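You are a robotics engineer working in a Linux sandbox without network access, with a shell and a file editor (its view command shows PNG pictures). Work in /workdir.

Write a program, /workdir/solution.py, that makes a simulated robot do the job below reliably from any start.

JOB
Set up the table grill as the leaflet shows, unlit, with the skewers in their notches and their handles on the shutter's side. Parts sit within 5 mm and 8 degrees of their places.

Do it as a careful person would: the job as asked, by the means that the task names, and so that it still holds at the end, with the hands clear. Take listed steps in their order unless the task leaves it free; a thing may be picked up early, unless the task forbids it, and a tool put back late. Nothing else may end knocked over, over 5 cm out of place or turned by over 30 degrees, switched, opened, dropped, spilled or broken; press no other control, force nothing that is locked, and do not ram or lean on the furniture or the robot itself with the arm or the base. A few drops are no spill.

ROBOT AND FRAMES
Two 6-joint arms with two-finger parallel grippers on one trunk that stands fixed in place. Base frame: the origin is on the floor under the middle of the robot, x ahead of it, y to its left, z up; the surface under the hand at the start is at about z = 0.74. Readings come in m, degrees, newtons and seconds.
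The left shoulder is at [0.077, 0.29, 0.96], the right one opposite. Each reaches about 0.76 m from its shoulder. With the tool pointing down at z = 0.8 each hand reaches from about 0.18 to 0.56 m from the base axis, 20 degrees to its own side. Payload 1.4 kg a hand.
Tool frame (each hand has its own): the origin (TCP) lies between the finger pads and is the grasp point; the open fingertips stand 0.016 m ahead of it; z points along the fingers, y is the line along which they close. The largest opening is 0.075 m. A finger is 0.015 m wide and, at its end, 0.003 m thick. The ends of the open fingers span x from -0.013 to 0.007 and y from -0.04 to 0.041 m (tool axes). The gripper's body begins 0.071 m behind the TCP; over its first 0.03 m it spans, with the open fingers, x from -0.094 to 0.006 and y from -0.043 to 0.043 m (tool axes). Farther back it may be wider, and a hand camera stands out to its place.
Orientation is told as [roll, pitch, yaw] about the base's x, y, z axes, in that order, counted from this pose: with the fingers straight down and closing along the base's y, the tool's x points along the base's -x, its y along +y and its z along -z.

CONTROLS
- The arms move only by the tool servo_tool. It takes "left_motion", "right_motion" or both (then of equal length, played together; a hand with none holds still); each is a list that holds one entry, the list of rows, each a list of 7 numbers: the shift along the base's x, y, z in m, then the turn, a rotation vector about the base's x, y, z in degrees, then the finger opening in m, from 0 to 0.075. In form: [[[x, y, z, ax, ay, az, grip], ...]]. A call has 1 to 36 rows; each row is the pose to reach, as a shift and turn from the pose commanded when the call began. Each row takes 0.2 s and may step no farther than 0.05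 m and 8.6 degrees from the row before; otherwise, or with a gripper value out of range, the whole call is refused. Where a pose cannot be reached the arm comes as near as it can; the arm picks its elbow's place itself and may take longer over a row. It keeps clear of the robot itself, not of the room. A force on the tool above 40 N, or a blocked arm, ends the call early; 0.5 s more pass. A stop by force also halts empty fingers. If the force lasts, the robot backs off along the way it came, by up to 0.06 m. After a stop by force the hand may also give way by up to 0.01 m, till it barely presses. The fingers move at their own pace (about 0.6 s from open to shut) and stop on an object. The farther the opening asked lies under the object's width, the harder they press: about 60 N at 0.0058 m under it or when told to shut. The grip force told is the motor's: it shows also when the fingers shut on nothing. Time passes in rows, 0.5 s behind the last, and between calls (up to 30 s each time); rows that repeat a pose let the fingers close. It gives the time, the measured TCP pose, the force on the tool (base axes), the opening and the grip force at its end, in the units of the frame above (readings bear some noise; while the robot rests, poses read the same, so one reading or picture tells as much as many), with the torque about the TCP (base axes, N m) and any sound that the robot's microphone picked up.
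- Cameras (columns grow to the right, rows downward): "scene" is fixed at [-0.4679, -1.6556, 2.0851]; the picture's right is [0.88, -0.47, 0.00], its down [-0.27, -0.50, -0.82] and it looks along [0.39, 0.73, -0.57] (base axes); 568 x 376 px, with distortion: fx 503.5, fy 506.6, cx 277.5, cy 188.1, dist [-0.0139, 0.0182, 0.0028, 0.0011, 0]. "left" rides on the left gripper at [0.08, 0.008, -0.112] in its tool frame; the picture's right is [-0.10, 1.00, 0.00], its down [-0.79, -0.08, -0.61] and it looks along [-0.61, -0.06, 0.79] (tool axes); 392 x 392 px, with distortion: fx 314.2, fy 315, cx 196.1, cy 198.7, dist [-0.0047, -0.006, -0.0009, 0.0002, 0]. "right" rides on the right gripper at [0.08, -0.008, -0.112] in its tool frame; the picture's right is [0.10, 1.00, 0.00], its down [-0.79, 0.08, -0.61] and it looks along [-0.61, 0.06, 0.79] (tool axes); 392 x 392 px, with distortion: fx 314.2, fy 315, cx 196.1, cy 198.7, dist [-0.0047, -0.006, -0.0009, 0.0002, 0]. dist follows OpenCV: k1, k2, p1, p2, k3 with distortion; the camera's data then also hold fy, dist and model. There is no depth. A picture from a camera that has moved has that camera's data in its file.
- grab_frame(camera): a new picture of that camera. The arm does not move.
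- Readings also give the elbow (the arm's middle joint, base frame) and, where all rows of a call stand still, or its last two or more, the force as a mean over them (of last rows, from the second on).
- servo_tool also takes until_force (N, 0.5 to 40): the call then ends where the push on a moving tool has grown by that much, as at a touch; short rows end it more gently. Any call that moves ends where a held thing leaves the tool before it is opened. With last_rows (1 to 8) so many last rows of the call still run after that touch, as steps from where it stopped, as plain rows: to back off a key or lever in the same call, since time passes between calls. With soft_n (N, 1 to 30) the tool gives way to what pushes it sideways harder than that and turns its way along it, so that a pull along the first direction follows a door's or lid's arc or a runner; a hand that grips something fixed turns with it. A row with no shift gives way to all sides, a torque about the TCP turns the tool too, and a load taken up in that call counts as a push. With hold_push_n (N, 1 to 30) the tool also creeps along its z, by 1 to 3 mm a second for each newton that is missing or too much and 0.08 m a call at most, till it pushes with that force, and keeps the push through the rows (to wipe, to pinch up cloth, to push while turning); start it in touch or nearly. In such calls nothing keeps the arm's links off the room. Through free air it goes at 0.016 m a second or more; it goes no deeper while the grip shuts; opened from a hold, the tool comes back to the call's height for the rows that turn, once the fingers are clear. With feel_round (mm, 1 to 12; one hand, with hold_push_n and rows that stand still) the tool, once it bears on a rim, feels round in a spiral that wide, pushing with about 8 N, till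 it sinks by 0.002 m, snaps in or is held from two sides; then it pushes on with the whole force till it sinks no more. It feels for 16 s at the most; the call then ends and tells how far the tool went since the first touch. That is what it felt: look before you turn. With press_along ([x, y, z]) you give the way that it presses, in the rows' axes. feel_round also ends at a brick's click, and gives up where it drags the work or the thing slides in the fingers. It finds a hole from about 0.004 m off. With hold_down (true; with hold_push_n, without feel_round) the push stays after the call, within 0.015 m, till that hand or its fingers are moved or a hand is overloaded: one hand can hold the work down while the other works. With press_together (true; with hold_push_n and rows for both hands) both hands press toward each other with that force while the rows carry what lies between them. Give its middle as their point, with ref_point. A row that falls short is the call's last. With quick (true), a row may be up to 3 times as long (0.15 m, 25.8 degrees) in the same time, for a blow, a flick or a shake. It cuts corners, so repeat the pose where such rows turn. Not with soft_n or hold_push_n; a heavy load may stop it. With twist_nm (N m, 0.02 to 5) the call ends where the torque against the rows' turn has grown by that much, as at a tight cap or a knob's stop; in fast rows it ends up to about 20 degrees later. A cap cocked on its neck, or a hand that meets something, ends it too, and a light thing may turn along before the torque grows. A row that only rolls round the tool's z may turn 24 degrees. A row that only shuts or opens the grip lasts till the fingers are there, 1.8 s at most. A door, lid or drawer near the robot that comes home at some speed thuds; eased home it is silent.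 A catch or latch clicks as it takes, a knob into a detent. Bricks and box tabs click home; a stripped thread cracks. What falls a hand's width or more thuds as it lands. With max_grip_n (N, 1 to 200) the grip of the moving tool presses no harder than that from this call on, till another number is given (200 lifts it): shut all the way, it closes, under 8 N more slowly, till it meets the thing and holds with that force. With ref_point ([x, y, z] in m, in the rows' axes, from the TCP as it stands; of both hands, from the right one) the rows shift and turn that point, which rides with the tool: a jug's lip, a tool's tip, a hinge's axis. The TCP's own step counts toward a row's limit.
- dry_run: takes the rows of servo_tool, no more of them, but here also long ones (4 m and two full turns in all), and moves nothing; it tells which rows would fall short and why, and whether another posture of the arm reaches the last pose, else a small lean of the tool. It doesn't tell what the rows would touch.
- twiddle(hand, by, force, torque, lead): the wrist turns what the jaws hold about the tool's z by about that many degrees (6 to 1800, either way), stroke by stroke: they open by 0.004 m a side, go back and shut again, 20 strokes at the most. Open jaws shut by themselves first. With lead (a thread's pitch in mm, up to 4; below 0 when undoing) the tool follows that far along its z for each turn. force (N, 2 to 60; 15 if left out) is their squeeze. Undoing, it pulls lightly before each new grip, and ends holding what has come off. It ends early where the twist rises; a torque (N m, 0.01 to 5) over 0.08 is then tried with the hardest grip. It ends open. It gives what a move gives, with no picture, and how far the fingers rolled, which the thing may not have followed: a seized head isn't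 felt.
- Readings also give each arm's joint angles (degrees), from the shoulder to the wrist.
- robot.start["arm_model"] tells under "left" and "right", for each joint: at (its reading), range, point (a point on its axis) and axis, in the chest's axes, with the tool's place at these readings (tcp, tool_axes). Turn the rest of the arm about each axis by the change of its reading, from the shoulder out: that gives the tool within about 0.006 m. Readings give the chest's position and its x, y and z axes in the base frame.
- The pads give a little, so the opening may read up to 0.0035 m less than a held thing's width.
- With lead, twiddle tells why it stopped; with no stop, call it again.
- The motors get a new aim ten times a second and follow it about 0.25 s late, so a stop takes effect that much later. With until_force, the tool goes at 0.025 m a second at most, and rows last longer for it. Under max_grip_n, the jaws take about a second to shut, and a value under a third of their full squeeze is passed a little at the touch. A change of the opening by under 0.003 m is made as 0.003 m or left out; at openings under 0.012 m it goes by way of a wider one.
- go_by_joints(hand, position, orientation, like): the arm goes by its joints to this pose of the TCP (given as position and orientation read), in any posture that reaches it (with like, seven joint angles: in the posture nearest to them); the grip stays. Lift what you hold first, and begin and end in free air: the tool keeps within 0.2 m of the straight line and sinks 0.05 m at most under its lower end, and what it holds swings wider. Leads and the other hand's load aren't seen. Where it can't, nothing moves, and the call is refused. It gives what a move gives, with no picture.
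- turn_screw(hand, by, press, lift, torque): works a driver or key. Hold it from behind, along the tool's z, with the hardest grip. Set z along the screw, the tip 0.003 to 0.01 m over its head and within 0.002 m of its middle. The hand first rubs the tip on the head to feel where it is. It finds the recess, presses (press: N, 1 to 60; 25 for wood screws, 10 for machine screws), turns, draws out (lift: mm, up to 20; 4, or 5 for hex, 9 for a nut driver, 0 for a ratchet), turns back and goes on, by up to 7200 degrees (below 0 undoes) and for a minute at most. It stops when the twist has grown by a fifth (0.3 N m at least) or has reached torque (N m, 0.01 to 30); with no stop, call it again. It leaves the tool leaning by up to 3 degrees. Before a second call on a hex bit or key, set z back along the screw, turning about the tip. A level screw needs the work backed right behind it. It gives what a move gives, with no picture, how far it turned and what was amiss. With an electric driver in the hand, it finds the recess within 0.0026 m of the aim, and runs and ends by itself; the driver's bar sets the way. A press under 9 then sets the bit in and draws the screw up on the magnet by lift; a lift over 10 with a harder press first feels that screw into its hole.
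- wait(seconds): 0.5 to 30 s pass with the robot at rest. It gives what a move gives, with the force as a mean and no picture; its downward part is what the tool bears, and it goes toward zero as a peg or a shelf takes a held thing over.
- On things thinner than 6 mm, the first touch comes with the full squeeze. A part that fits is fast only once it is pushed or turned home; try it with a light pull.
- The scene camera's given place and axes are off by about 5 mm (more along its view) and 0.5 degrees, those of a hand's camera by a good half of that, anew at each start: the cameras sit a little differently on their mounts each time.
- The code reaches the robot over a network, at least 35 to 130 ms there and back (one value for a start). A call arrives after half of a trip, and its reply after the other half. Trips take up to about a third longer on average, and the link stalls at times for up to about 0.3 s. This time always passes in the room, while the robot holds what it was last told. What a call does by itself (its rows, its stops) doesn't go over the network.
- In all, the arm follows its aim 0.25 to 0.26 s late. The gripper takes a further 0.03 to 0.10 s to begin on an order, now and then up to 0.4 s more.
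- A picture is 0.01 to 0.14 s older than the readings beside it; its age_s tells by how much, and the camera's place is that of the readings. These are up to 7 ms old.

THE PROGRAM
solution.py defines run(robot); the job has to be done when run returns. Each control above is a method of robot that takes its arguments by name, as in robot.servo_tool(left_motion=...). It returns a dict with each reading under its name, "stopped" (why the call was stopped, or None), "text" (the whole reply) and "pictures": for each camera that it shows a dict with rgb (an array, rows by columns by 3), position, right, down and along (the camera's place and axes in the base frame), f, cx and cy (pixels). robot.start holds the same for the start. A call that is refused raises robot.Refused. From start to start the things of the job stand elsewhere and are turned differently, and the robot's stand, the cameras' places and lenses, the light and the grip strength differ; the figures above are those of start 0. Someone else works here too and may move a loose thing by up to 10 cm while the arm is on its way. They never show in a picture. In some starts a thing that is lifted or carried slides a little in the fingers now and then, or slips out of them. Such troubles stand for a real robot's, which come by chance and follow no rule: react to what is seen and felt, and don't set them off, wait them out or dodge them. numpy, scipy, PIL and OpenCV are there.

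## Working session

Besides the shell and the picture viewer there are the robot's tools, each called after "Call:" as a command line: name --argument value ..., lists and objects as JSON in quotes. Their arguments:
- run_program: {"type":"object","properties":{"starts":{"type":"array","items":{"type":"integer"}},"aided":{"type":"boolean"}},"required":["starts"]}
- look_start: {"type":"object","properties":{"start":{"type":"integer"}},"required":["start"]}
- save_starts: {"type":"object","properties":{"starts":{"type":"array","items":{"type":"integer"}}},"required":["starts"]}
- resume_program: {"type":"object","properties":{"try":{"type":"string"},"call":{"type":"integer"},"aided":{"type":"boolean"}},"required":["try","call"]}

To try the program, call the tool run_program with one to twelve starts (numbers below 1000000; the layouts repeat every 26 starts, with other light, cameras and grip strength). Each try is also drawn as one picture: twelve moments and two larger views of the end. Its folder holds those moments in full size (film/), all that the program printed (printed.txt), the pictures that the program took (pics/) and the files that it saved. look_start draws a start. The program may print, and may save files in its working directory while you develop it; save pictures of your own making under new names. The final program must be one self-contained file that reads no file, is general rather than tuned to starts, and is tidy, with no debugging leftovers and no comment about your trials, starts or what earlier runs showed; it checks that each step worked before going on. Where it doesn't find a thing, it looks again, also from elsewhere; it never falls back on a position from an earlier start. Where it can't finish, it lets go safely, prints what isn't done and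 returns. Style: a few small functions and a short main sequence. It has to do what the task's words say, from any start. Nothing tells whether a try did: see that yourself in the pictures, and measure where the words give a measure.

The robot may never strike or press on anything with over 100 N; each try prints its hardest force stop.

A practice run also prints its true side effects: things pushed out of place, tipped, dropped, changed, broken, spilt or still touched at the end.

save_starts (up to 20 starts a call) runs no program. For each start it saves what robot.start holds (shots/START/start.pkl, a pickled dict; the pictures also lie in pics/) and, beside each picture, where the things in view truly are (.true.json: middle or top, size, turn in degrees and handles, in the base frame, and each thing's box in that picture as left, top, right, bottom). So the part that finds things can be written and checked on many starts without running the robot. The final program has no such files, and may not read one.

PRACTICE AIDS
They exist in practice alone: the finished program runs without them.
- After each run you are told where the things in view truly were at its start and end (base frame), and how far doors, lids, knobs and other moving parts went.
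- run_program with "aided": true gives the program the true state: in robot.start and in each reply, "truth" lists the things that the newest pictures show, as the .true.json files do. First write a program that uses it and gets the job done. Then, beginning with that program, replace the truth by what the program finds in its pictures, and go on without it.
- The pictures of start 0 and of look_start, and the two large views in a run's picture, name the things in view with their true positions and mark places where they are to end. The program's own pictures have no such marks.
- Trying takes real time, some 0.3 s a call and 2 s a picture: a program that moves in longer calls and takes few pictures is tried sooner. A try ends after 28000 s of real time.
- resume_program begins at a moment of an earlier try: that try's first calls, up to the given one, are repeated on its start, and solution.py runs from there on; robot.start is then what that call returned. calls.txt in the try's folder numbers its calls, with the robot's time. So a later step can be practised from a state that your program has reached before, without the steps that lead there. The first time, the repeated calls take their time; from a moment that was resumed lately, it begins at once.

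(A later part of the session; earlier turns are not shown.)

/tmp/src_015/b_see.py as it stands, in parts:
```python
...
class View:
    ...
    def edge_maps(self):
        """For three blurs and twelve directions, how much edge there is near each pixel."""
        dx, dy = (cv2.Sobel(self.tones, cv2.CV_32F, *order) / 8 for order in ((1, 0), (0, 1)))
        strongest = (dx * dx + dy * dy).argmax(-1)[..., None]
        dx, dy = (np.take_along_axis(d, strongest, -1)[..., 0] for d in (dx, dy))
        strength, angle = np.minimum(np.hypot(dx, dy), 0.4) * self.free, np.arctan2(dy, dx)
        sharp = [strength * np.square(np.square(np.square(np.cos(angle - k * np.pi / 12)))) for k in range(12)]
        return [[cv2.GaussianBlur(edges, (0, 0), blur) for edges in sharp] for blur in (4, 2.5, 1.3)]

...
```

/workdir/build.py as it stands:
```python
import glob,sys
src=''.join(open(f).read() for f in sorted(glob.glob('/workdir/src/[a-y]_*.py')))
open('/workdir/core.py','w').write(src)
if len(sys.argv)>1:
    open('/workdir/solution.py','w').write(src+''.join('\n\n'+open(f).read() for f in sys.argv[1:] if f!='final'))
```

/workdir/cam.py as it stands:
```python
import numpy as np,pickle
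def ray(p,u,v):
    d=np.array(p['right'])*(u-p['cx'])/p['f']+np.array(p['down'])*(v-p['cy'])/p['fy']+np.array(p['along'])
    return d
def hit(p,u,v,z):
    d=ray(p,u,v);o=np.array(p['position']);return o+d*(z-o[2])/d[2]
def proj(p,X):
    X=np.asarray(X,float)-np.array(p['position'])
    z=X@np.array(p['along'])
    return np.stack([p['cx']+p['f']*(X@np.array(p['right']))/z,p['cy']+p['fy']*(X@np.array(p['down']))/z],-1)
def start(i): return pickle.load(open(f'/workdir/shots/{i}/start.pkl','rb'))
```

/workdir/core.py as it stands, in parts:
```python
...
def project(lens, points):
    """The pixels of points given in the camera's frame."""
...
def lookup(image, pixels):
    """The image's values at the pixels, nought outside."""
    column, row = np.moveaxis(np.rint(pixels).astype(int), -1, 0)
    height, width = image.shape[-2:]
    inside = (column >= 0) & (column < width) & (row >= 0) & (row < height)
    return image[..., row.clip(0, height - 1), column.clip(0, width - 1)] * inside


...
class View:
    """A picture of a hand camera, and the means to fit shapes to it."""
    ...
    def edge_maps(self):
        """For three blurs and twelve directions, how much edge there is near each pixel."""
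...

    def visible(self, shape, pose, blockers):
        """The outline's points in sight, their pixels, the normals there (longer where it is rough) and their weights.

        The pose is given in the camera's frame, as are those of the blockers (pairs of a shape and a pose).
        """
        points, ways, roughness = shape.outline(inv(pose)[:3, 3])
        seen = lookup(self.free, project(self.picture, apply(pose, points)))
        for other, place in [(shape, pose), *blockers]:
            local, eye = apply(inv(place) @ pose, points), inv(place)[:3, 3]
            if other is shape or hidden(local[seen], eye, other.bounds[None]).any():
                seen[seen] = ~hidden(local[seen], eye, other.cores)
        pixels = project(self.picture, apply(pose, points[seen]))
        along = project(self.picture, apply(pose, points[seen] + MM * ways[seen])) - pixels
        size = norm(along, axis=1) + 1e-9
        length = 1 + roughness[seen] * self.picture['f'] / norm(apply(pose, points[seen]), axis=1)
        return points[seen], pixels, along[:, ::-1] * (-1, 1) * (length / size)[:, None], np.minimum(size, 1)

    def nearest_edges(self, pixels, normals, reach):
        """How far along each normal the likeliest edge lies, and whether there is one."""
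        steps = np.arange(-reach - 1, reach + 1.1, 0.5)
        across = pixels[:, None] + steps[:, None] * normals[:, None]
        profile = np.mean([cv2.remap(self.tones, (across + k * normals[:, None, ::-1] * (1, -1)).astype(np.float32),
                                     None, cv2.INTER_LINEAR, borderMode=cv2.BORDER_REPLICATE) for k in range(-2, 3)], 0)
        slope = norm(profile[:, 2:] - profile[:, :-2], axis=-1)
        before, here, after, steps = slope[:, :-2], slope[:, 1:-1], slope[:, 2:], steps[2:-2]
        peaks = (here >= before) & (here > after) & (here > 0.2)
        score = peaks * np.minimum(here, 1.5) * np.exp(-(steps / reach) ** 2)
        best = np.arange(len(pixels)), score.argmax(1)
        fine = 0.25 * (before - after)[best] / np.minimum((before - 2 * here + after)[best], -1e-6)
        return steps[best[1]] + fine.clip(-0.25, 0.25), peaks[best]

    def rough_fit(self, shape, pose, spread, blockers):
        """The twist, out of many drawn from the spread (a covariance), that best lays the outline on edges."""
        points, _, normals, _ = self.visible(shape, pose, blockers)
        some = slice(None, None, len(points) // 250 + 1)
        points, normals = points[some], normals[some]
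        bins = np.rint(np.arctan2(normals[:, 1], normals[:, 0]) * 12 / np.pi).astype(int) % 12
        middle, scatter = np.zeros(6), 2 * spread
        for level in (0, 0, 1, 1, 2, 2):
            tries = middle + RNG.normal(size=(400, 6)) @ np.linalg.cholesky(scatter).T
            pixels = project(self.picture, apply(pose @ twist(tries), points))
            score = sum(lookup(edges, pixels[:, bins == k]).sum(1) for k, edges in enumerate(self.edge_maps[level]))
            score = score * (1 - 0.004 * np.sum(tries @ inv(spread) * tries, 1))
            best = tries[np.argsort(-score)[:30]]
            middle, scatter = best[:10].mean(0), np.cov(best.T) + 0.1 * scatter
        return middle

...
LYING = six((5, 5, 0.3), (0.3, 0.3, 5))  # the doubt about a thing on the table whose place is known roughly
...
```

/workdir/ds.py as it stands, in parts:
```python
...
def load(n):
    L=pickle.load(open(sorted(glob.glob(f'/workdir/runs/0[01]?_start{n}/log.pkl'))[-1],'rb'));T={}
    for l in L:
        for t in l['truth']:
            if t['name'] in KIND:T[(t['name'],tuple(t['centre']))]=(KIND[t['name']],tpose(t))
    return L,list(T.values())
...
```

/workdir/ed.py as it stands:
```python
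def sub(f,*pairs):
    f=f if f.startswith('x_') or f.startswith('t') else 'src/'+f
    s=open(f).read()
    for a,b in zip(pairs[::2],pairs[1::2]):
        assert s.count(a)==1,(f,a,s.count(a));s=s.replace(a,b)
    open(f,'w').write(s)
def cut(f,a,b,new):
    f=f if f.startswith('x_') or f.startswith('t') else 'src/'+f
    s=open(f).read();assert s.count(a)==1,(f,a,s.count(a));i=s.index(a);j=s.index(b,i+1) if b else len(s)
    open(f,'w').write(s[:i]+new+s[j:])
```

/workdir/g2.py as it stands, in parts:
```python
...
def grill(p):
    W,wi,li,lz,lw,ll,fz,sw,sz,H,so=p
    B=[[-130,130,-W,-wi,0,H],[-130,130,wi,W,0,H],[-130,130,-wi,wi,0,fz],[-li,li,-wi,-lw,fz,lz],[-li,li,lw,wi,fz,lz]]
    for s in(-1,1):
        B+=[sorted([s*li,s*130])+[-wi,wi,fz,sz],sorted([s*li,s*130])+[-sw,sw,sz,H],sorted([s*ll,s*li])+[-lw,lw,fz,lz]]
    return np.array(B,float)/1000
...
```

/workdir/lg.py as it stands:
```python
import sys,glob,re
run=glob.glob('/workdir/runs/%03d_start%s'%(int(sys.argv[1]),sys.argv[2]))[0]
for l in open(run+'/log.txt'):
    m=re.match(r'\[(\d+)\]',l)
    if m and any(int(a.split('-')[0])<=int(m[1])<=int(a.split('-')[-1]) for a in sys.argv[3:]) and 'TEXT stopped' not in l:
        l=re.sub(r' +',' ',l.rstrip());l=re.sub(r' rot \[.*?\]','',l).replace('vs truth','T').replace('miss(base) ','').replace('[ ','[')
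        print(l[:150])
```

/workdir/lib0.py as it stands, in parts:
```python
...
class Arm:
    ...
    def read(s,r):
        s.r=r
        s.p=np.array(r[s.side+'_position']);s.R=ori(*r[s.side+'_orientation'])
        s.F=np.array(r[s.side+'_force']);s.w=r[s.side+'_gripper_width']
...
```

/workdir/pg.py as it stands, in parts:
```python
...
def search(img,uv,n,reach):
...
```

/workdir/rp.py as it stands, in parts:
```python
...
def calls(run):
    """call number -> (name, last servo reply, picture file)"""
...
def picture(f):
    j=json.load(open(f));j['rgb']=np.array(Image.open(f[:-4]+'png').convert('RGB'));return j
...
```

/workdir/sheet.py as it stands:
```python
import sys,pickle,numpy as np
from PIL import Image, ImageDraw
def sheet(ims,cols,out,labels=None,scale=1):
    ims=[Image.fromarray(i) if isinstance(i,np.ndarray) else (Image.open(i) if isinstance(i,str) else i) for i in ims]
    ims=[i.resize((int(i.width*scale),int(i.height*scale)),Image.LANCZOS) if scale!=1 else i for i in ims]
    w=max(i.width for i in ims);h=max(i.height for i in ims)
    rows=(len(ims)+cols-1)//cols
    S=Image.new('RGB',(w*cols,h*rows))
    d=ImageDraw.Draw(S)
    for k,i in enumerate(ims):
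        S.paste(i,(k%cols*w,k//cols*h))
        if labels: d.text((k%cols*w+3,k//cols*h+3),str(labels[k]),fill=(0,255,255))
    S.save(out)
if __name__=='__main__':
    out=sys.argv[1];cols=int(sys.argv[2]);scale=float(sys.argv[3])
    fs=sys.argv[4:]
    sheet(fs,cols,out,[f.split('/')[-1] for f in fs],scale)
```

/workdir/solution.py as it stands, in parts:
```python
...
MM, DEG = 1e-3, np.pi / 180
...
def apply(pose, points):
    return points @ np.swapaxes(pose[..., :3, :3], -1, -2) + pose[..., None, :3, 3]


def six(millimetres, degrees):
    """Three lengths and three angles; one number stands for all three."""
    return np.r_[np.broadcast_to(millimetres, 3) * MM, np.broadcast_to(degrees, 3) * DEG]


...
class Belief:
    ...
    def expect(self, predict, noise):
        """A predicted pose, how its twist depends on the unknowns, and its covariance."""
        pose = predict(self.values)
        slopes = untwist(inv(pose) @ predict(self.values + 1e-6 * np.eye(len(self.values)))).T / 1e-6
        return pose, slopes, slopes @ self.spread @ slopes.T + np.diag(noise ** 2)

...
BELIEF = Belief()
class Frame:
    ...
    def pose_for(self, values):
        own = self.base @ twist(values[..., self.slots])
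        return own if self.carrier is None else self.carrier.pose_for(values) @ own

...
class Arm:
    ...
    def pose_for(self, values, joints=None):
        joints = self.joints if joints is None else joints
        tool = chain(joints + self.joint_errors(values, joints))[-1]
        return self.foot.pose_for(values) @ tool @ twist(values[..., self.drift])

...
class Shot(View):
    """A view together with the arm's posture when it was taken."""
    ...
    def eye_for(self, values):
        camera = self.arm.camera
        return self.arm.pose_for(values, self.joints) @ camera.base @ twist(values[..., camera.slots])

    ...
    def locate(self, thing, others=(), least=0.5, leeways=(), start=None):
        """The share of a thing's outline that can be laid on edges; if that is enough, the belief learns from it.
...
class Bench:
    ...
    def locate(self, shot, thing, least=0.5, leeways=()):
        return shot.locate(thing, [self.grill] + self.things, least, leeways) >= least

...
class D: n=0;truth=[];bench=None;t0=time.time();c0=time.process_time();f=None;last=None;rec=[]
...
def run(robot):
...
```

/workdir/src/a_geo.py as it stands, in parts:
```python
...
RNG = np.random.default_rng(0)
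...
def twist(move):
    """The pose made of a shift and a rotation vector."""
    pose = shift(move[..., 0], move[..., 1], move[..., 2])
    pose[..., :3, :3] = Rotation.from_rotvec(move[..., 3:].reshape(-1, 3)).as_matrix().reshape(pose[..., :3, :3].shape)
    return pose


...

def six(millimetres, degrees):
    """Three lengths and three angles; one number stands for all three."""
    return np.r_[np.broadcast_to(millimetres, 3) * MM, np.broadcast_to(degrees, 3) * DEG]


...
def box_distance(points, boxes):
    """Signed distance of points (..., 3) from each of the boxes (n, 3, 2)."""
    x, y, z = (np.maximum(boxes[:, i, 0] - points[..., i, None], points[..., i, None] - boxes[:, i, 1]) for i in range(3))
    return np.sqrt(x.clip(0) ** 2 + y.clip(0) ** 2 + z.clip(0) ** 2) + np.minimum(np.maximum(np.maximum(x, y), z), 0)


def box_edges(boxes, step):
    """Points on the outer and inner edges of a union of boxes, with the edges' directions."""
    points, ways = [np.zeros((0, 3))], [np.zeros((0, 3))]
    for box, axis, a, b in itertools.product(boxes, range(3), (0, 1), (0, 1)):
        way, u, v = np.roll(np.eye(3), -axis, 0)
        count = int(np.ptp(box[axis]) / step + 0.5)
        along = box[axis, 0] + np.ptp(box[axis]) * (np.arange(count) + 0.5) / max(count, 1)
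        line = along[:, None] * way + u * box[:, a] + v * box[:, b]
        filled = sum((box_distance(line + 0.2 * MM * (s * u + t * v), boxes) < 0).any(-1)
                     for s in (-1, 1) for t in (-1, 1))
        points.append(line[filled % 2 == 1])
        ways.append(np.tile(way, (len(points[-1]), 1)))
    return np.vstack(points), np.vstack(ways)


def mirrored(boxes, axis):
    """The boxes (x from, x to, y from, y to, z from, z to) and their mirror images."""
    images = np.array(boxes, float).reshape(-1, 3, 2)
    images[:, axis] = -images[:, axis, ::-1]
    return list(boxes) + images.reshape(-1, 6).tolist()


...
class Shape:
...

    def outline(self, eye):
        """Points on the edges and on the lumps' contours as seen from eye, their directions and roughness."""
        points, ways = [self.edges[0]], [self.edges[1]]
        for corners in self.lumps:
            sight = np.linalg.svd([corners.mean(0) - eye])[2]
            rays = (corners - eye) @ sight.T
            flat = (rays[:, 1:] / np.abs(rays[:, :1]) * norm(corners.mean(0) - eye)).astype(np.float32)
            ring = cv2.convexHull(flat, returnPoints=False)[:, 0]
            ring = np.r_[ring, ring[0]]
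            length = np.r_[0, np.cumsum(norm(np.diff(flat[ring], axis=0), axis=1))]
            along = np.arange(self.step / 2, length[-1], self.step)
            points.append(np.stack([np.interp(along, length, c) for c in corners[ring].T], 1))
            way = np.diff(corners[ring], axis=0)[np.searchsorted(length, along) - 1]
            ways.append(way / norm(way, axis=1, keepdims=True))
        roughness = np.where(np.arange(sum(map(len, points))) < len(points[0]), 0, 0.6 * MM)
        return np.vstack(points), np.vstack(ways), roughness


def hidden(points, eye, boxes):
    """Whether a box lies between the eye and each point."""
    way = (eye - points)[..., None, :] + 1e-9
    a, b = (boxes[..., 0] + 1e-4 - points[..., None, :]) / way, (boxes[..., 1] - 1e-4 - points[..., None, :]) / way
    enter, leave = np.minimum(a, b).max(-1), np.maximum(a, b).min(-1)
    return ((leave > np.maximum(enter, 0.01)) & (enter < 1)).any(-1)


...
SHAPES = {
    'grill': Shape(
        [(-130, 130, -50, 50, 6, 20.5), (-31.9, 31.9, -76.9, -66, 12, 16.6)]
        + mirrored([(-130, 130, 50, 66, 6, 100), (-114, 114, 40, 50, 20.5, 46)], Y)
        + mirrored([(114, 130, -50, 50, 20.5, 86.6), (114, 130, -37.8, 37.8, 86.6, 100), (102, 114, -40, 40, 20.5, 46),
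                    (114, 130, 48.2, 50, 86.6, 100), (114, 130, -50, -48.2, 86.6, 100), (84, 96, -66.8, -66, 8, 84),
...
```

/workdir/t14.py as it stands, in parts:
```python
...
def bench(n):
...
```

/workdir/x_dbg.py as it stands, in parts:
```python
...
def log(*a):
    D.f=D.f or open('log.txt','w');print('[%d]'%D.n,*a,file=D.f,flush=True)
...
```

View /workdir/view/a.png

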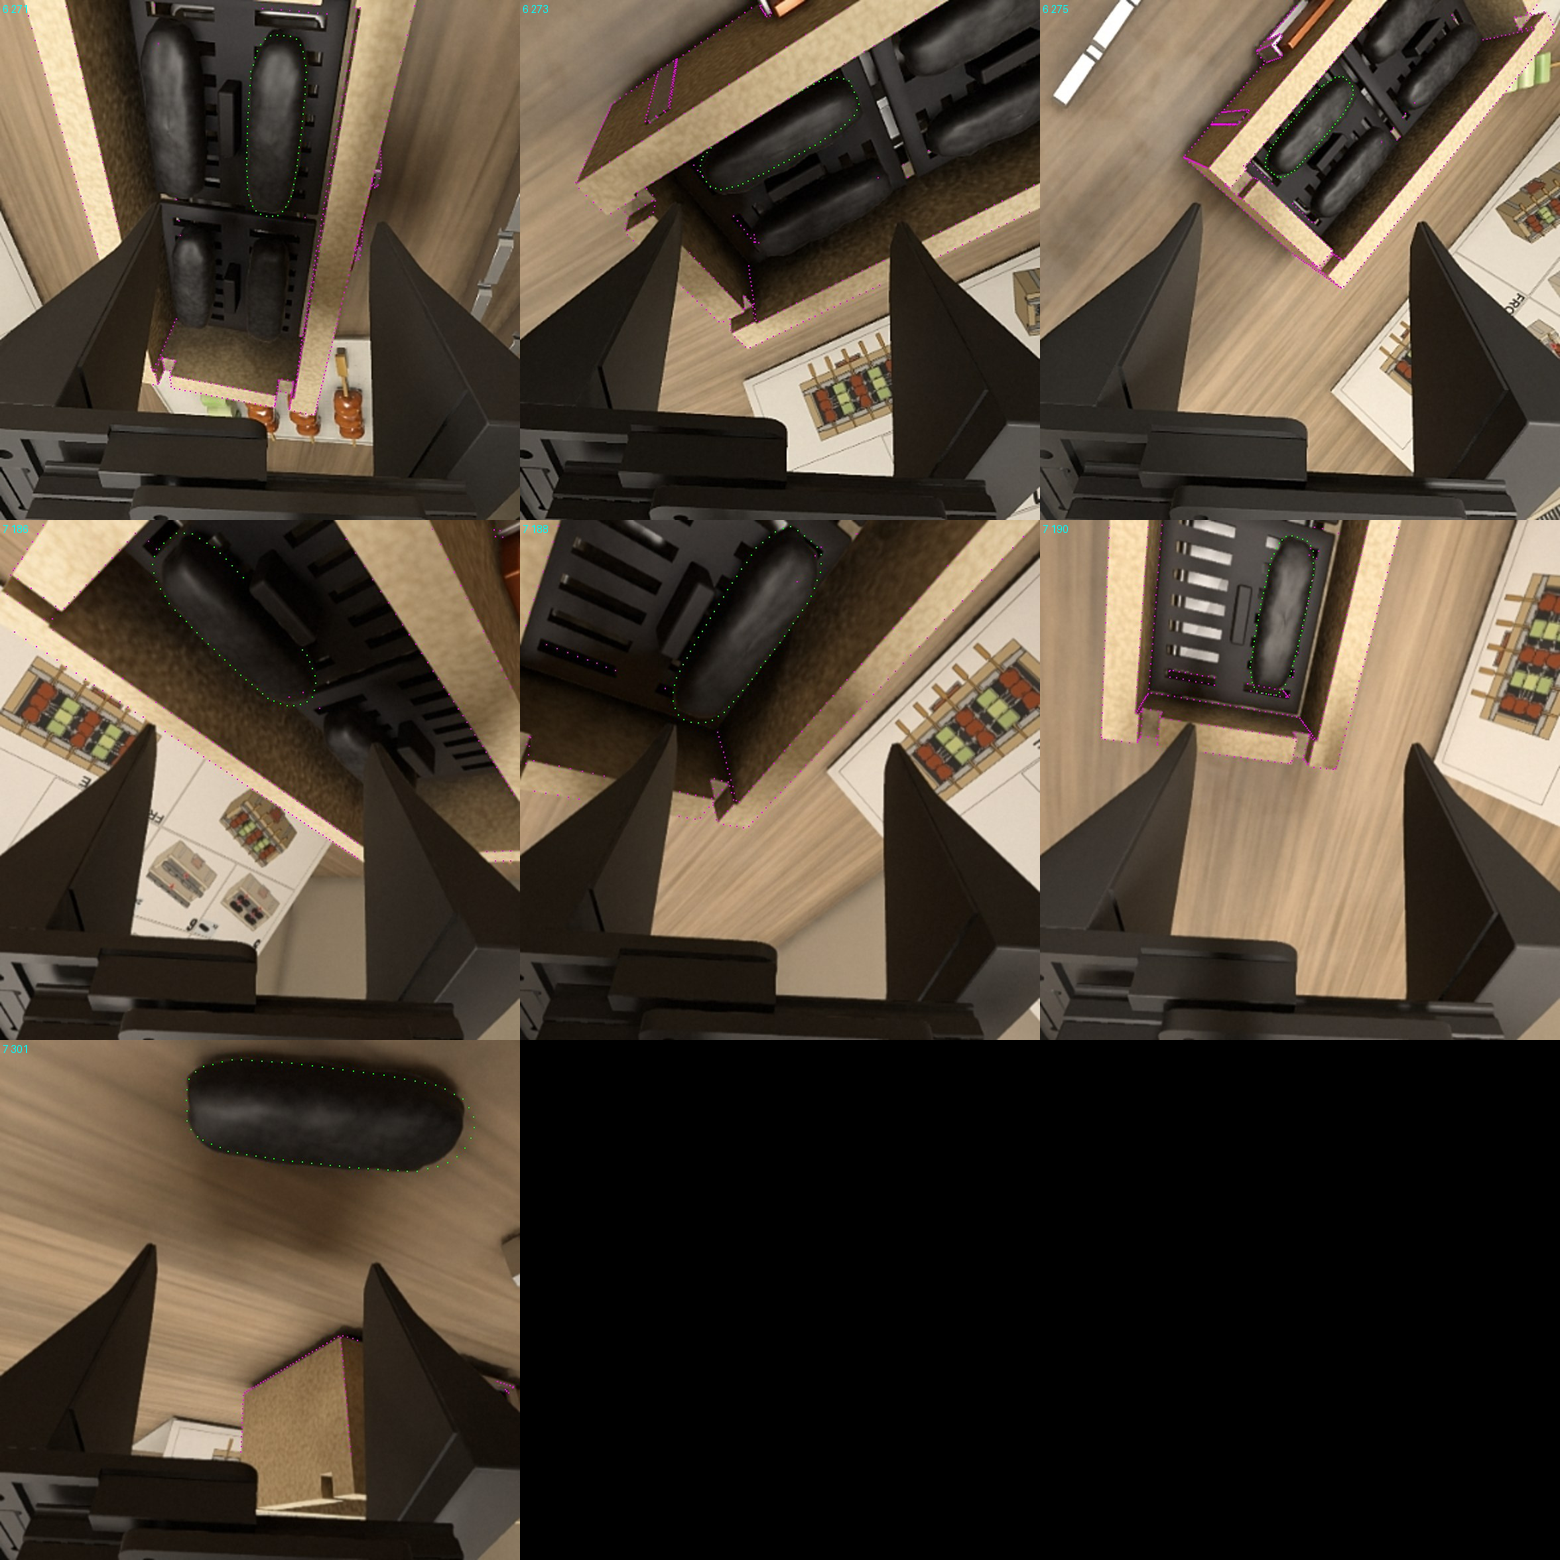

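```bash
cd /workdir; cat > hs.py <<'EOF'
# in-hand errors against the truth for each carry of a run
import sys,glob,re
import numpy as np
for f in sorted(glob.glob('/workdir/runs/%03d_*/log.txt'%int(sys.argv[1]))):
    held=False;out=[];cur=None
    for l in open(f):
        if re.search(r'grip 0.0 ->',l):held=True;cur=[]
        elif re.search(r'grip [1-9]',l) and held:
            held=False
            if cur:out.append(kind[:3]+' '+' '.join(cur))
        m=re.search(r'loc (\w) (\w+) (\S+) (\d+) moved .*vs truth \[(.*)\]',l)
        if m and held and m[2]!='grill':
            kind=m[2];T=np.array(m[5].split(),float);k=[i for i,s in enumerate(m[3].split('/')) if '*' in s]
            cur.append('%s%.0f'%('' if not k or not k[0] else '!'*k[0],np.linalg.norm(T)))
    print(f.split('/')[-2][4:],' | '.join(out))
EOF
python hs.py 16
```

```text
start0 shu !!14 15 15
start12 shu !5 6 7
start14 shu 8 6 !6 4 5 7 5 6 7
start2 shu 2 4 3 | pan 1 2 2 | gra 3 1 1 | gra 1 4 1 | cha 1 1 2 | cha 2 !2 3 | cha !2 2 2 | cha 3 4 !4 | rai 2 4 2 2 1 3 1 !3 2 1 | rai 2 2 !3 3 3 3 | chi 2 4 3 | lee 3 4 1 | chi 1 2 2 | lee 2 3 2 | chi 2 3 3
start3 shu 2 4 4 | pan 5 6 7 | gra 3 2 2
start4 shu 0 2 2 | pan 1 2 !!3 !3 3 | gra 1 3 1 | gra 2 2 2 | cha 1 2 2 | cha 1 1 !2 1 2 !2 | cha 3 2 !2
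start6 shu 1 !4 3 | pan 3 2 3 | gra 2 1 1 | gra 2 3 2 | cha 1 1 2 | cha 2 1 1 | cha 2 1 1 | cha 2 3 2
start7 shu 2 1 2 | pan 4 4 4 | gra 3 2 2 | gra 3 2 1 | cha 2 2 !2 | cha 1 1 1 | cha 4 !3 3 | cha 3 2 2 | cha 1 4 5 | cha 4 2 !0 | rai 2 2 2 | rai 1 2 1 | chi 1 1 !1 | lee 1 3 3 | chi 1 2 1 | lee 2 2 1 1 2 1 | chi 2 1 2
```

```bash
cd /workdir; python - <<'EOF'
import glob
from sheet import sheet
from PIL import Image
fs=[('14',n) for n in (38,40,47,50,55,58)]+[('0',46),('12',70)]
fs=[(s,n) for s,n in fs if glob.glob('/workdir/runs/016_start%s/ov/%03d.jpg'%(s,n))]
sheet([Image.open('/workdir/runs/016_start%s/ov/%03d.jpg'%(s,n)).crop((310,90,470,490)).resize((240,600),Image.LANCZOS) for s,n in fs],8,'/workdir/view/a.png',['%s %d'%f for f in fs])
EOF
python lg.py 16 14 38-38; python lg.py 16 12 62-87 | grep 'loc l shu\|bottom\|inside\|PLACED\|release'
```

```text
[38] loc l shutter 0.79*/0.84 159 moved (-5.4 3.0 -1.1|0.5 -0.2 -3.6) T [-9.2 3.3 0.5]
[62] loc l shutter 0.90*/0.92 163 moved (3.3 -1.1 -1.2|-0.6 -0.2 -1.9) T [15. -2.2 0.4]
[64] loc l shutter 0.78*/0.79 150 moved (0.5 0.3 -0.7|-0.4 -0.0 -0.1) T [15.7 -2.7 0.4]
[70] loc l shutter 0.84/0.92*/0.95 89 moved (-0.1 -0.1 -1.8|0.4 1.1 -0.2) T [1.8 0.8 -5.1]
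[70] release (-0.0 1.8 18.8|12.0 0.0 0.0) opening 11
[73] loc l shutter 0.96*/0.96/0.97 89 moved (0.2 -0.1 -0.6|0.1 0.2 0.1) T [0.9 -3.5 -5.3]
[76] inside [0.5 0.1 1.2] top 1.2
[78] loc l shutter 0.75*/0.74/0.69 61 moved (-0.0 -0.0 0.0|0.1 -0.0 -0.1) T [-0.3 -2.1 -6.5]
[78] bottom shutter [-4.2 0.9 3.3] top 3.8
[83] loc l shutter 0.35/0.78*/0.65 71 moved (-8.5 0.5 -1.8|-5.2 0.9 -7.8) T [1.8 8.3 -14.8]
[85] loc l shutter 0.45/0.52*/0.54 121 moved (3.0 -3.1 1.4|-2.8 -2.1 8.2) T [-0.4 6.5 -13.3]
[87] loc l shutter 0.51*/0.52/0.65 90 moved (0.3 0.0 -0.4|0.0 0.1 -0.4) T [-0.2 6.3 -13.6]
[87] PLACED shutter (-5.9 -2.8 -0.4|-8.1 -0.5 0.2) False
```

View /workdir/view/a.png

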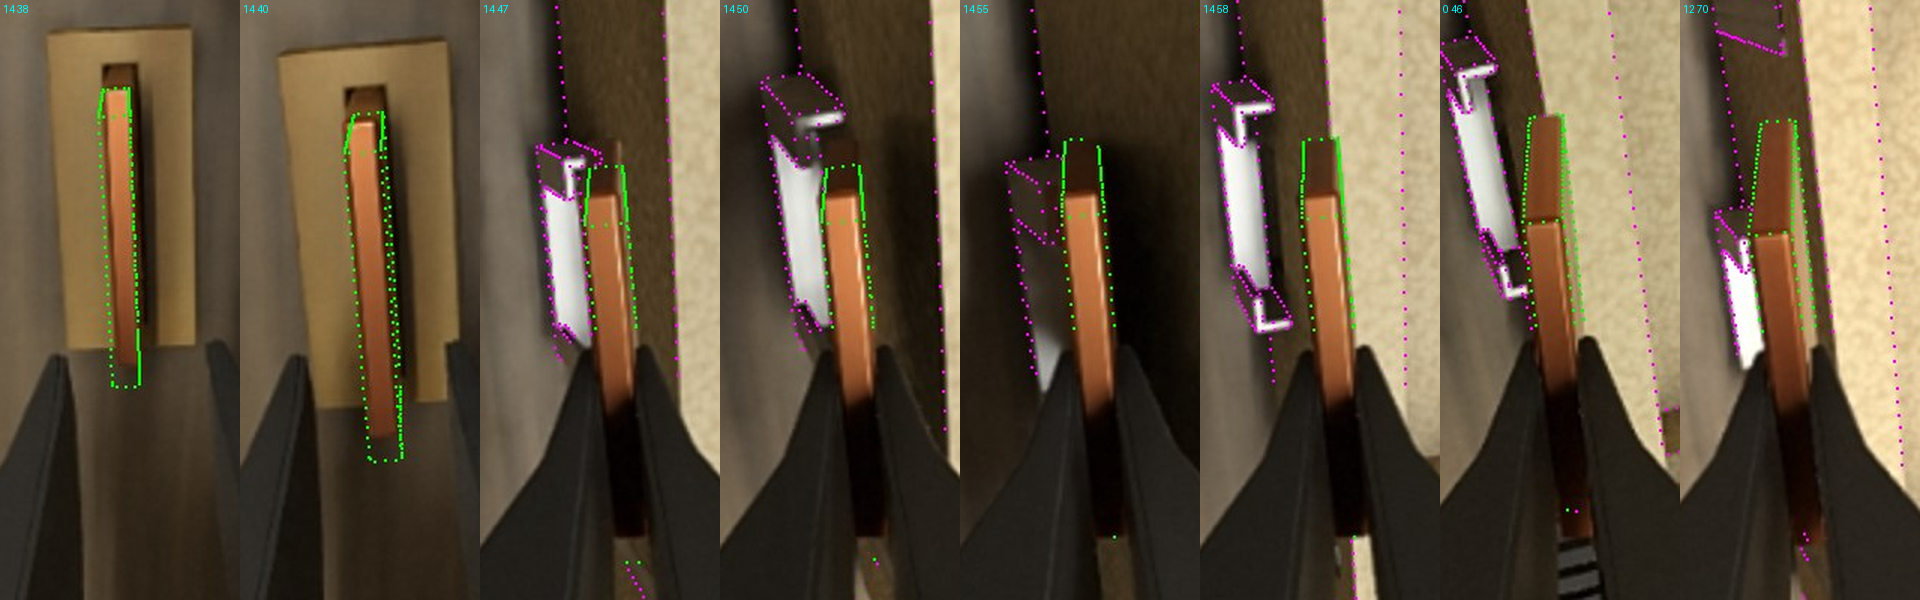

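```bash
cd /workdir; cat > replay.py <<'EOF'
# replays a run offline and saves every locate() call as a test case
import sys,os,pickle,glob,json,re
import numpy as np
from PIL import Image
sys.path.insert(0,'/workdir')
from cam import start
RUN=glob.glob('/workdir/runs/%03d_start%s'%(int(sys.argv[1]),sys.argv[2]))[0]
ST=start(int(sys.argv[2]))
os.makedirs('/tmp/rp%s'%sys.argv[2],exist_ok=True);os.chdir('/tmp/rp%s'%sys.argv[2])
exec(open(RUN+'/solution.py').read())
overlay=lambda *a:0
checkpoint=lambda *a:0
class Replay:
    class Refused(Exception):pass
    def __init__(s):
        s.start=ST;s.rec=pickle.load(open(RUN+'/rec.pkl','rb'));s.pics=sorted(glob.glob(RUN+'/pics/*_[lr]*.json'))[2:]
        s.calls=[l.split()[-1] for l in open(RUN+'/calls.txt') if re.match(r'\s*\d+\D',l)];s.n=0
    def step(s,name):
        if s.n>=len(s.calls) or s.calls[s.n]!=name:raise SystemExit
        s.n+=1
    def servo_tool(s,**k):
        s.step('servo_tool');a,s.last=s.rec.pop(0);return s.last
    def wait(s,**k):s.step('wait');return s.last
    def grab_frame(s,camera):
        s.step('grab_frame');s.f=s.pics.pop(0);j=json.load(open(s.f));j['rgb']=np.array(Image.open(s.f[:-4]+'png').convert('RGB'));j['file']=s.f
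        return dict(s.last,pictures={camera:j})
CASES=[];_loc=Shot.locate
LOG={}
for l in open(RUN+'/log.txt'):
    m=re.match(r'\[(\d+)\]\s+loc \w (\w+) .*vs truth \[(.*)\]',l)
    if m:LOG[int(m[1]),m[2]]=np.array(m[3].split(),float)*MM
def loc(shot,thing,others=(),least=.5,leeways=(),**k):
    stage=[f.name for f in traceback.extract_stack() if f.name in('take','look_with_load','inspect','find_things','find_grill')]
    pose,_,spread=BELIEF.expect(lambda v:inv(shot.eye_for(v))@thing.pose_for(v),six(.3,.1));back=inv(shot.eye)
    c=dict(n=D.n,start=sys.argv[2],kind=thing.kind,stage=stage[-1] if stage else '',file=shot.picture.get('file'),free=np.packbits(shot.free),pose=pose,spread=spread,
       blockers=[(o.kind,back@o.pose) for o in others if o is not thing],eye=shot.eye,base=thing.base,carrier=type(thing.carrier).__name__,grill=D.bench.grill and back@D.bench.grill.pose,tool=back@shot.arm.pose)
    r=_loc(shot,thing,others,least,leeways,**k)
    c['after']=inv(shot.eye)@thing.pose;c['T']=LOG.get((D.n,thing.kind))
    if c['T'] is not None:c['true']=apply(inv(shot.eye),(thing.middle-c['T'])[None])[0]
    if c['file']:CASES.append(c)
    return r
Shot.locate=loc
try:run(Replay())
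except SystemExit:print('diverged at',D.n)
os.makedirs('/workdir/cases',exist_ok=True);pickle.dump(CASES,open('/workdir/cases/%s_%s.pkl'%(sys.argv[1],sys.argv[2]),'wb'));print(sys.argv[2],len(CASES),D.n)
EOF
export OMP_NUM_THREADS=1; (for s in 0 2 3 4; do python replay.py 16 $s | tail -n 2|cut -c1-60; done > /tmp/o1 2>&1 & for s in 6 7 12 14; do python replay.py 16 $s | tail -n 2|cut -c1-60; done > /tmp/o2 2>&1; wait; cat /tmp/o1 /tmp/o2)
```

```text
left ['shutter', 'pan', 'grate', 'grate', 'charcoal', 'charc
0 65 220
left [] carries 16
2 196 486
left ['grate', 'grate', 'charcoal', 'charcoal', 'charcoal', 
3 83 249
left ['charcoal', 'rail', 'rail', 'chicken', 'leek', 'chicke
4 142 392
left ['charcoal', 'rail', 'rail', 'chicken', 'leek', 'chicke
6 129 367
left [] carries 18
7 197 501
left ['shutter', 'pan', 'grate', 'grate', 'charcoal', 'charc
12 59 212
left ['shutter', 'pan', 'grate', 'grate', 'charcoal', 'charc
14 67 195
```

```bash
cd /workdir; cat > /tmp/e.py <<'EOF'
import sys; sys.path.insert(0,'/workdir')
from ed import *
cut('a_geo.py',"def box_edges(","def mirrored(",'''def box_edges(boxes, step):
    """Points on the outer and inner edges of a union of boxes, the edges' directions, and the ways out of the solid."""
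    edges = [np.zeros((3, 0, 3))]
    for box, axis, a, b in itertools.product(boxes, range(3), (0, 1), (0, 1)):
        way, u, v = np.roll(np.eye(3), -axis, 0)
        count = int(np.ptp(box[axis]) / step + 0.5)
        along = box[axis, 0] + np.ptp(box[axis]) * (np.arange(count) + 0.5) / max(count, 1)
        line = along[:, None] * way + u * box[:, a] + v * box[:, b]
        sides = np.array([u + v, u - v, v - u, -u - v])
        filled = (box_distance(line[:, None] + 0.2 * MM * sides, boxes) < 0).any(-1)
        edges.append(np.stack([line, 0 * line + way, filled @ -sides])[:, filled.sum(1) % 2 == 1])
    return np.concatenate(edges, 1)


''')
cut('a_geo.py',"    def outline(self, eye):","def hidden(",'''    def outline(self, eye):
        """Points on the edges and the lumps' contours as seen from eye, their directions, and how far they may swell."""
        parts = [self.edges * np.reshape((1, 1, 0.35 * MM), (3, 1, 1))]
        for corners in self.lumps:
            middle = corners.mean(0)
            rays = (corners - eye) @ np.linalg.svd([middle - eye])[2].T
            flat = (rays[:, 1:] / np.abs(rays[:, :1]) * norm(middle - eye)).astype(np.float32)
            ring = cv2.convexHull(flat, returnPoints=False)[:, 0]
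            ring = np.r_[ring, ring[0]]
            length = np.r_[0, np.cumsum(norm(np.diff(flat[ring], axis=0), axis=1))]
            along = np.arange(self.step / 2, length[-1], self.step)
            points = np.stack([np.interp(along, length, c) for c in corners[ring].T], 1)
            ways = unit(np.diff(corners[ring], axis=0)[np.searchsorted(length, along) - 1])
            outs = unit(np.cross(ways, points - eye))
            parts.append([points, ways, outs * np.sign(np.sum(outs * (points - middle))) * 0.8 * MM])
        return np.concatenate(parts, 1)


''')
sub('a_geo.py',"def six(",'''def unit(vectors):
    return vectors / (norm(vectors, axis=-1, keepdims=True) + 1e-12)


def six(''')
cut('b_see.py',"    def visible(","    def nearest_edges(",'''    def visible(self, shape, pose, blockers):
        """The outline's points in sight, the normals in the picture (longer where it is rough), their weights and swells.

        The pose is given in the camera's frame, as are those of the blockers (pairs of a shape and a pose).
        """
        points, ways, swells = shape.outline(inv(pose)[:3, 3])
        rough = np.arange(len(points)) >= shape.edges.shape[1]
        seen = lookup(self.free, project(self.picture, apply(pose, points)))
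        for other, place in [(shape, pose), *blockers]:
            local, eye = apply(inv(place) @ pose, points), inv(place)[:3, 3]
            if other is shape or hidden(local[seen], eye, other.bounds[None]).any():
                seen[seen] = ~hidden(local[seen], eye, other.cores)
        ends = project(self.picture, apply(pose, points[seen] + np.multiply.outer((0, MM), ways[seen])))
        length = 1 + rough[seen] * 0.6 * MM * self.picture['f'] / norm(apply(pose, points[seen]), axis=1)
        normals = unit(ends[1] - ends[0])[:, ::-1] * (-1, 1) * length[:, None]
        return points[seen], normals, np.minimum(norm(ends[1] - ends[0], axis=1), 1), swells[seen]

''')
cut('b_see.py',"    def rough_fit(",None,'''    def rough_scores(self, shape, pose, blockers):
        """A function that tells, for a blur and many twists of the pose, how well the outline lies on edges."""
        points, normals, weights, _ = self.visible(shape, pose, blockers)
        marks = np.cumsum(votes(normals, weights))
        some = np.searchsorted(marks, np.linspace(0, marks[-1], 160, endpoint=False))
        points, bins = points[some], np.rint(np.arctan2(*normals[some].T[::-1]) * 12 / np.pi).astype(int) % 12

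        def scores(level, moves):
            pixels = project(self.picture, apply(pose @ twist(moves), points))
            return sum(lookup(edges, pixels[:, bins == k]).sum(1) for k, edges in enumerate(self.edge_maps[level]))
        return scores

    def misfits(self, shape, pose, blockers, move, reach):
        """For each point in sight: how the twist and the swell move it across the outline, how far off the nearest edge
        lies, how far that can be trusted, and the point's vote."""
        points, normals, weights, swells = self.visible(shape, pose @ twist(move[:6]), blockers)
        if len(points) < 12:
            return np.zeros((0, 10))
        nudged = move + 1e-5 * np.eye(8, 7, -1)
        pixels = project(self.picture, apply(pose @ twist(nudged[:, :6]), points + nudged[:, 6:, None] * swells))
        offsets, found = self.nearest_edges(pixels[0], normals, reach)
        slopes = np.sum((pixels[1:] - pixels[0]) * normals, -1) / np.sum(normals ** 2, -1) / 1e-5
        return np.c_[slopes.T, offsets, found * weights * min(2, 300 / len(points)), votes(normals, weights)]


def votes(normals, weights):
    """How much each point of an outline counts; those that run in a rare direction count for more."""
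    normals, weights = unit(normals), np.sqrt(weights) + 1e-9
    return weights * (1 + weights.sum() * np.sum(normals @ inv(normals.T * weights @ normals + 3 * np.eye(2)) * normals, 1))


def fit(shape, sights, spread):
    """The twist that lays a shape on pictures, its covariance, and the share of the outline that fits.

    A sight is a view, the shape's pose in its camera's frame and the blockers; the spread is the twist's covariance.
    """
    sights = [(view, *rest) for view, *rest in sights if len(view.visible(shape, *rest)[0]) >= 12]
    if not sights:
        return np.zeros(6), spread, 0.0
    scorers = [view.rough_scores(shape, *rest) for view, *rest in sights]
    starts = [np.zeros(6)] + [rough_fit(scorers, spread, levels) for levels in ((0, 0, 1, 1, 2, 2), (1, 2, 2, 2, 2))]
    return max((fine_fit(shape, sights, spread, start) for start in starts),
               key=lambda fit: fit[2] - 0.004 * fit[0] @ inv(spread) @ fit[0])


def rough_fit(scorers, spread, levels):
    """The twist, out of many drawn from the spread, that best lays the outline on edges."""
    best, scatter = np.zeros((1, 6)), 2 * spread
    for level in levels:
        tries = best[RNG.integers(len(best), size=400)] + RNG.normal(size=(400, 6)) @ np.linalg.cholesky(scatter).T
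        scores = sum(scorer(level, tries) for scorer in scorers) * (1 - 0.004 * np.sum(tries @ inv(spread) * tries, 1))
        best = tries[np.argsort(-scores)[:25]]
        scatter = 0.3 * np.cov(best.T) + 0.05 * scatter
    return best[0]


def fine_fit(shape, sights, spread, start):
    move, firmness = np.r_[start, 0], inv(block_diag(spread, 1))
    for reach in (4, 3, 2, 2, 1.5):
        rows = np.vstack([view.misfits(shape, *rest, move, reach) for view, *rest in sights])
        if not len(rows):
            return np.zeros(6), spread, 0.0
        slopes, (offsets, weights, counts), step = rows[:, :7], rows[:, 7:].T, np.zeros(7)
        for _ in range(5):
            misfit = offsets - slopes @ step
            trust = weights / (1 + (misfit / (0.35 * reach)) ** 2)
            left = inv(slopes.T * trust @ slopes + firmness)
            step = left @ (slopes.T @ (trust * offsets) - firmness @ move)
        move = move + step
    return move[:6], left[:6, :6], np.average((weights > 0) & (np.abs(misfit) < 1), weights=counts)
''')
EOF
python /tmp/e.py; python build.py
cat > cs.py <<'EOF'
import sys,pickle,glob,json,time
import numpy as np
from PIL import Image
exec(open('/workdir/core.py').read())
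np.set_printoptions(precision=1,suppress=True,linewidth=200)
def cases(pat='*'):return [c for f in sorted(glob.glob('/workdir/cases/%s.pkl'%pat)) for c in pickle.load(open(f,'rb'))]
def view(c):
    j=json.load(open(c['file']));j['rgb']=np.array(Image.open(c['file'][:-4]+'png').convert('RGB'))
    return View(j,np.unpackbits(c['free']).reshape(392,392)>0)
def blk(c):return [(SHAPES[k],p) for k,p in c['blockers']]
def mid(c,p):return apply(p,SHAPES[c['kind']].middle[None])[0]
def err(c,p):return (mid(c,p)-c['true'])@c['after'][:3,:3]*1000   # in the part's own axes
EOF
cat > u1.py <<'EOF'
# picks: fits from perturbed starts
from cs import *
from collections import defaultdict
R=defaultdict(list);t0=time.time();n=0
for c in cases()[int(sys.argv[1])::2]:
    if c['stage']!='take' or c['carrier']!='NoneType':continue
    v=view(c);S=SHAPES[c['kind']];out=[]
    for k in range(4):
        p=c['after']@twist(RNG.normal(size=6)*six((5,5,1),(.3,.3,4)));sp=c['spread']+np.diag(LYING**2)
        m,l,s=fit(S,[(v,p,blk(c))],sp);out.append((s,(mid(c,p@twist(m))-mid(c,c['after']))@c['after'][:3,:3]*1000));n+=1
    best=max(out,key=lambda o:o[0]);R[c['kind']]+=[(s,norm((e-best[1])[:2])) for s,e in out]
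    if norm(best[1][:2])>2:print(c['start'],c['n'],c['kind'],'%.2f'%best[0],best[1])
for k,r in R.items():r=np.array(r);print(k,len(r),'share %.2f min %.2f'%(r[:,0].mean(),r[:,0].min()),'outliers',(r[:,1]>2).sum(),'median %.1f'%np.median(r[:,1]))
print('%.2f s/fit'%((time.time()-t0)/n))
EOF
export OMP_NUM_THREADS=1; python u1.py 0 > /tmp/o1 2>&1 & python u1.py 1 > /tmp/o2 2>&1; wait; cat /tmp/o1 /tmp/o2
```

```text
14 38 shutter 0.97 [ 5.6 -0.2  0.4]
3 67 pan 0.85 [ 0.6  3.2 -1.4]
4 251 charcoal 0.89 [13.  -2.4  1.4]
6 36 shutter 0.87 [ 7.3 -5.1 -1.6]
6 74 shutter 0.80 [-3.5 -1.2 -0.7]
7 257 charcoal 0.92 [ 3.8  1.1 -0.6]
7 479 chicken 0.84 [ 2.7  0.3 -0.7]
shutter 36 share 0.88 min 0.56 outliers 6 median 0.3
pan 24 share 0.80 min 0.73 outliers 1 median 0.1
grate 36 share 0.89 min 0.86 outliers 0 median 0.1
charcoal 76 share 0.94 min 0.75 outliers 5 median 0.4
rail 16 share 0.88 min 0.86 outliers 0 median 0.1
chicken 24 share 0.83 min 0.79 outliers 3 median 0.4
leek 16 share 0.86 min 0.79 outliers 0 median 0.4
0.14 s/fit
14 40 shutter 0.88 [ 4.6  0.  -1.6]
2 65 pan 0.43 [-13.9  33.3   3.3]
2 464 chicken 0.85 [ 2.3  0.1 -1.7]
3 69 pan 0.83 [ 0.4 -2.1  1. ]
4 214 charcoal 0.98 [-2.6  0.1  2. ]
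6 38 shutter 0.89 [ 5.6 -8.   0.3]
6 76 shutter 0.71 [ 3.7 -8.5  0.1]
shutter 36 share 0.83 min 0.52 outliers 7 median 0.3
pan 24 share 0.73 min 0.32 outliers 4 median 0.1
grate 36 share 0.88 min 0.85 outliers 0 median 0.1
charcoal 80 share 0.96 min 0.78 outliers 8 median 0.4
rail 16 share 0.87 min 0.84 outliers 0 median 0.1
chicken 24 share 0.83 min 0.80 outliers 4 median 0.8
leek 16 share 0.82 min 0.77 outliers 0 median 0.5
0.14 s/fit
```

```bash
cd /workdir; cat > /tmp/e.py <<'EOF'
import sys; sys.path.insert(0,'/workdir')
from ed import *
cut('b_see.py',"    def visible(","    def nearest_edges(",'')
cut('b_see.py',"    def rough_scores(",None,'''
class Sight:
    """The outline of a shape in a view. The shape's pose is given in the camera's frame, as are those of the blockers."""

    def __init__(self, view, shape, pose, blockers):
        self.view, self.shape, self.pose, self.blockers = view, shape, pose, blockers
        points, ways, swells = shape.outline(inv(pose)[:3, 3])
        seen = lookup(view.free, project(view.picture, apply(pose, points)))
        for other, place in [(shape, pose), *blockers]:
            local, eye = apply(inv(place) @ pose, points), inv(place)[:3, 3]
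            if other is shape or hidden(local[seen], eye, other.bounds[None]).any():
                seen[seen] = ~hidden(local[seen], eye, other.cores)
        self.points, self.swells, rough = points[seen], swells[seen], np.flatnonzero(seen) >= shape.edges.shape[1]
        along = np.diff(project(view.picture, apply(pose, self.points + np.multiply.outer((0, MM), ways[seen]))), axis=0)[0]
        normals, self.weights = unit(along)[:, ::-1] * (-1, 1), np.minimum(norm(along, axis=1), 1) + 1e-9
        # A lump's contour may be some pixels off; points that run in a rare direction have more votes.
        self.normals = normals * (1 + rough * 0.6 * MM * view.picture['f'] / norm(apply(pose, self.points), axis=1))[:, None]
        rarity = np.sum(normals @ inv(normals.T * self.weights @ normals + 3 * np.eye(2)) * normals, 1)
        self.votes = np.sqrt(self.weights) * (1 + self.weights.sum() * rarity)

    def moved(self, move):
        return Sight(self.view, self.shape, self.pose @ twist(move), self.blockers)

    def scores(self, level, moves):
        """How well the outline lies on blurred edges after each of the twists."""
        marks = np.cumsum(self.votes)
        some = np.searchsorted(marks, np.linspace(0, marks[-1], 120, endpoint=False))
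        bins = np.rint(np.arctan2(*self.normals[some].T[::-1]) * 12 / np.pi).astype(int) % 12
        pixels = project(self.view.picture, apply(self.pose @ twist(moves), self.points[some]))
        return sum(lookup(edges, pixels[:, bins == k]).sum(1) for k, edges in enumerate(self.view.edge_maps[level]))

    def misfits(self, poses, swells, reach):
        """For each point: how a step from the first pose and swell to each later one moves it across the outline, how far
        off the nearest edge lies, how far that can be trusted, and its votes."""
        pixels = project(self.view.picture, apply(poses, self.points + swells[:, None, None] * self.swells))
        offsets, found = self.view.nearest_edges(pixels[0], self.normals, reach)
        steps = np.sum((pixels[1:] - pixels[0]) * self.normals, -1) / np.sum(self.normals ** 2, -1)
        return np.c_[steps.T, offsets, found * self.weights * min(2, 300 / len(found)), self.votes]


def fit(sights, spread):
    """The twist that lays a shape on the pictures, its covariance, and the share of the outline that fits."""
    return max((fine_fit(sights, spread, start) for start in [np.zeros(6), *rough_fits(sights, spread)]),
               key=lambda fit: fit[2] - 0.004 * fit[0] @ inv(spread) @ fit[0])


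def rough_fits(sights, spread):
    """A few unlike twists, out of many drawn from the spread (a covariance), that lay the outline on edges."""
    sights, best = [sight for sight in sights if len(sight.points) >= 12], np.zeros((1, 6))
    for level, scale, count in ((1, 1.3, 1500), (1, 0.35, 600), (2, 0.2, 600), (2, 0.1, 600)) * bool(sights):
        tries = np.resize(best, (count, 6)) + scale * RNG.normal(size=(count, 6)) @ np.linalg.cholesky(spread).T
        scores = sum(sight.scores(level, tries) for sight in sights) * (1 - 0.004 * np.sum(tries @ inv(spread) * tries, 1))
        tries, best = tries[np.argsort(-scores)], []
        pixels = np.hstack([project(s.view.picture, apply(s.pose @ twist(tries), s.shape.foot)) for s in sights])
        while len(tries) and len(best) < 20:
            best.append(tries[0])
            unlike = norm(pixels - pixels[0], axis=2).mean(1) > 4
            tries, pixels = tries[unlike], pixels[unlike]
    return best[:5]


def fine_fit(sights, spread, start):
    move, firmness = np.r_[start, 0], inv(block_diag(spread, 1))
    poses, sights = [sight.pose for sight in sights], [sight.moved(start) for sight in sights]
    for reach in (4, 3, 2, 2, 1.5):
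        nudged = move + 1e-5 * np.eye(8, 7, -1)
        rows = [sight.misfits(pose @ twist(nudged[:, :6]), nudged[:, 6], reach)
                for pose, sight in zip(poses, sights) if len(sight.points) >= 12]
        if not rows:
            return np.zeros(6), spread, 0.0
        rows = np.vstack(rows)
        slopes, (offsets, weights, votes), step = rows[:, :7] / 1e-5, rows[:, 7:].T, np.zeros(7)
        for _ in range(5):
            misfit = offsets - slopes @ step
            trust = weights / (1 + (misfit / (0.35 * reach)) ** 2)
            left = inv(slopes.T * trust @ slopes + firmness)
            step = left @ (slopes.T @ (trust * offsets) - firmness @ move)
        move = move + step
    return move[:6], left[:6, :6], np.average((weights > 0) & (np.abs(misfit) < 1), weights=votes)
''')
sub('b_see.py',"for blur in (4, 2.5, 1.3)]","for blur in (4, 2.5, 1.3)]")
EOF
python /tmp/e.py; python build.py; sed -i 's/fit(S,\[(v,p,blk(c))\],sp)/fit([Sight(v,S,p,blk(c))],sp)/' u1.py
export OMP_NUM_THREADS=1; python u1.py 0 > /tmp/o1 2>&1 & python u1.py 1 > /tmp/o2 2>&1; wait; cat /tmp/o1 /tmp/o2
```

```text
14 38 shutter 0.95 [ 5.1 -0.2 -0.3]
2 443 leek 0.86 [-2.2  0.1  0.9]
3 67 pan 0.85 [ 0.6  3.4 -1.5]
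4 251 charcoal 0.89 [12.4 -2.4  2.1]
6 36 shutter 0.91 [ 6.1 -5.3  0.6]
6 74 shutter 0.83 [ 4.1 -7.9 -0.3]
6 99 pan 0.84 [-0.3 -2.6 -0.4]
7 257 charcoal 0.96 [ 3.6  1.1 -0.5]
7 377 chicken 0.86 [ 2.1  0.2 -2.1]
7 423 chicken 0.89 [ 2.  -0.1 -2.5]
shutter 36 share 0.90 min 0.56 outliers 8 median 0.3
pan 24 share 0.82 min 0.77 outliers 6 median 0.2
grate 36 share 0.90 min 0.86 outliers 0 median 0.1
charcoal 76 share 0.97 min 0.85 outliers 5 median 0.4
rail 16 share 0.89 min 0.85 outliers 0 median 0.1
chicken 24 share 0.84 min 0.80 outliers 3 median 0.7
leek 16 share 0.88 min 0.84 outliers 1 median 0.4
0.11 s/fit
14 40 shutter 0.91 [4.9 0.  0.4]
2 65 pan 0.39 [ 8.1 32.9  3. ]
6 38 shutter 0.92 [ 5.9 -8.2 -0.6]
6 76 shutter 0.73 [ 2.9 -7.8  1.9]
7 63 pan 0.82 [ 0.4  4.3 -0.2]
7 168 charcoal 0.96 [-3.5 -0.2  2. ]
7 259 charcoal 0.96 [3.8 1.6 1.4]
7 307 charcoal 1.00 [ 3.4 -0.5 -2.5]
shutter 36 share 0.87 min 0.57 outliers 5 median 0.4
pan 24 share 0.71 min 0.14 outliers 6 median 0.4
grate 36 share 0.89 min 0.85 outliers 0 median 0.0
charcoal 80 share 0.97 min 0.84 outliers 12 median 0.5
rail 16 share 0.87 min 0.83 outliers 0 median 0.2
chicken 24 share 0.84 min 0.79 outliers 4 median 0.5
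leek 16 share 0.83 min 0.79 outliers 2 median 0.6
0.10 s/fit
```

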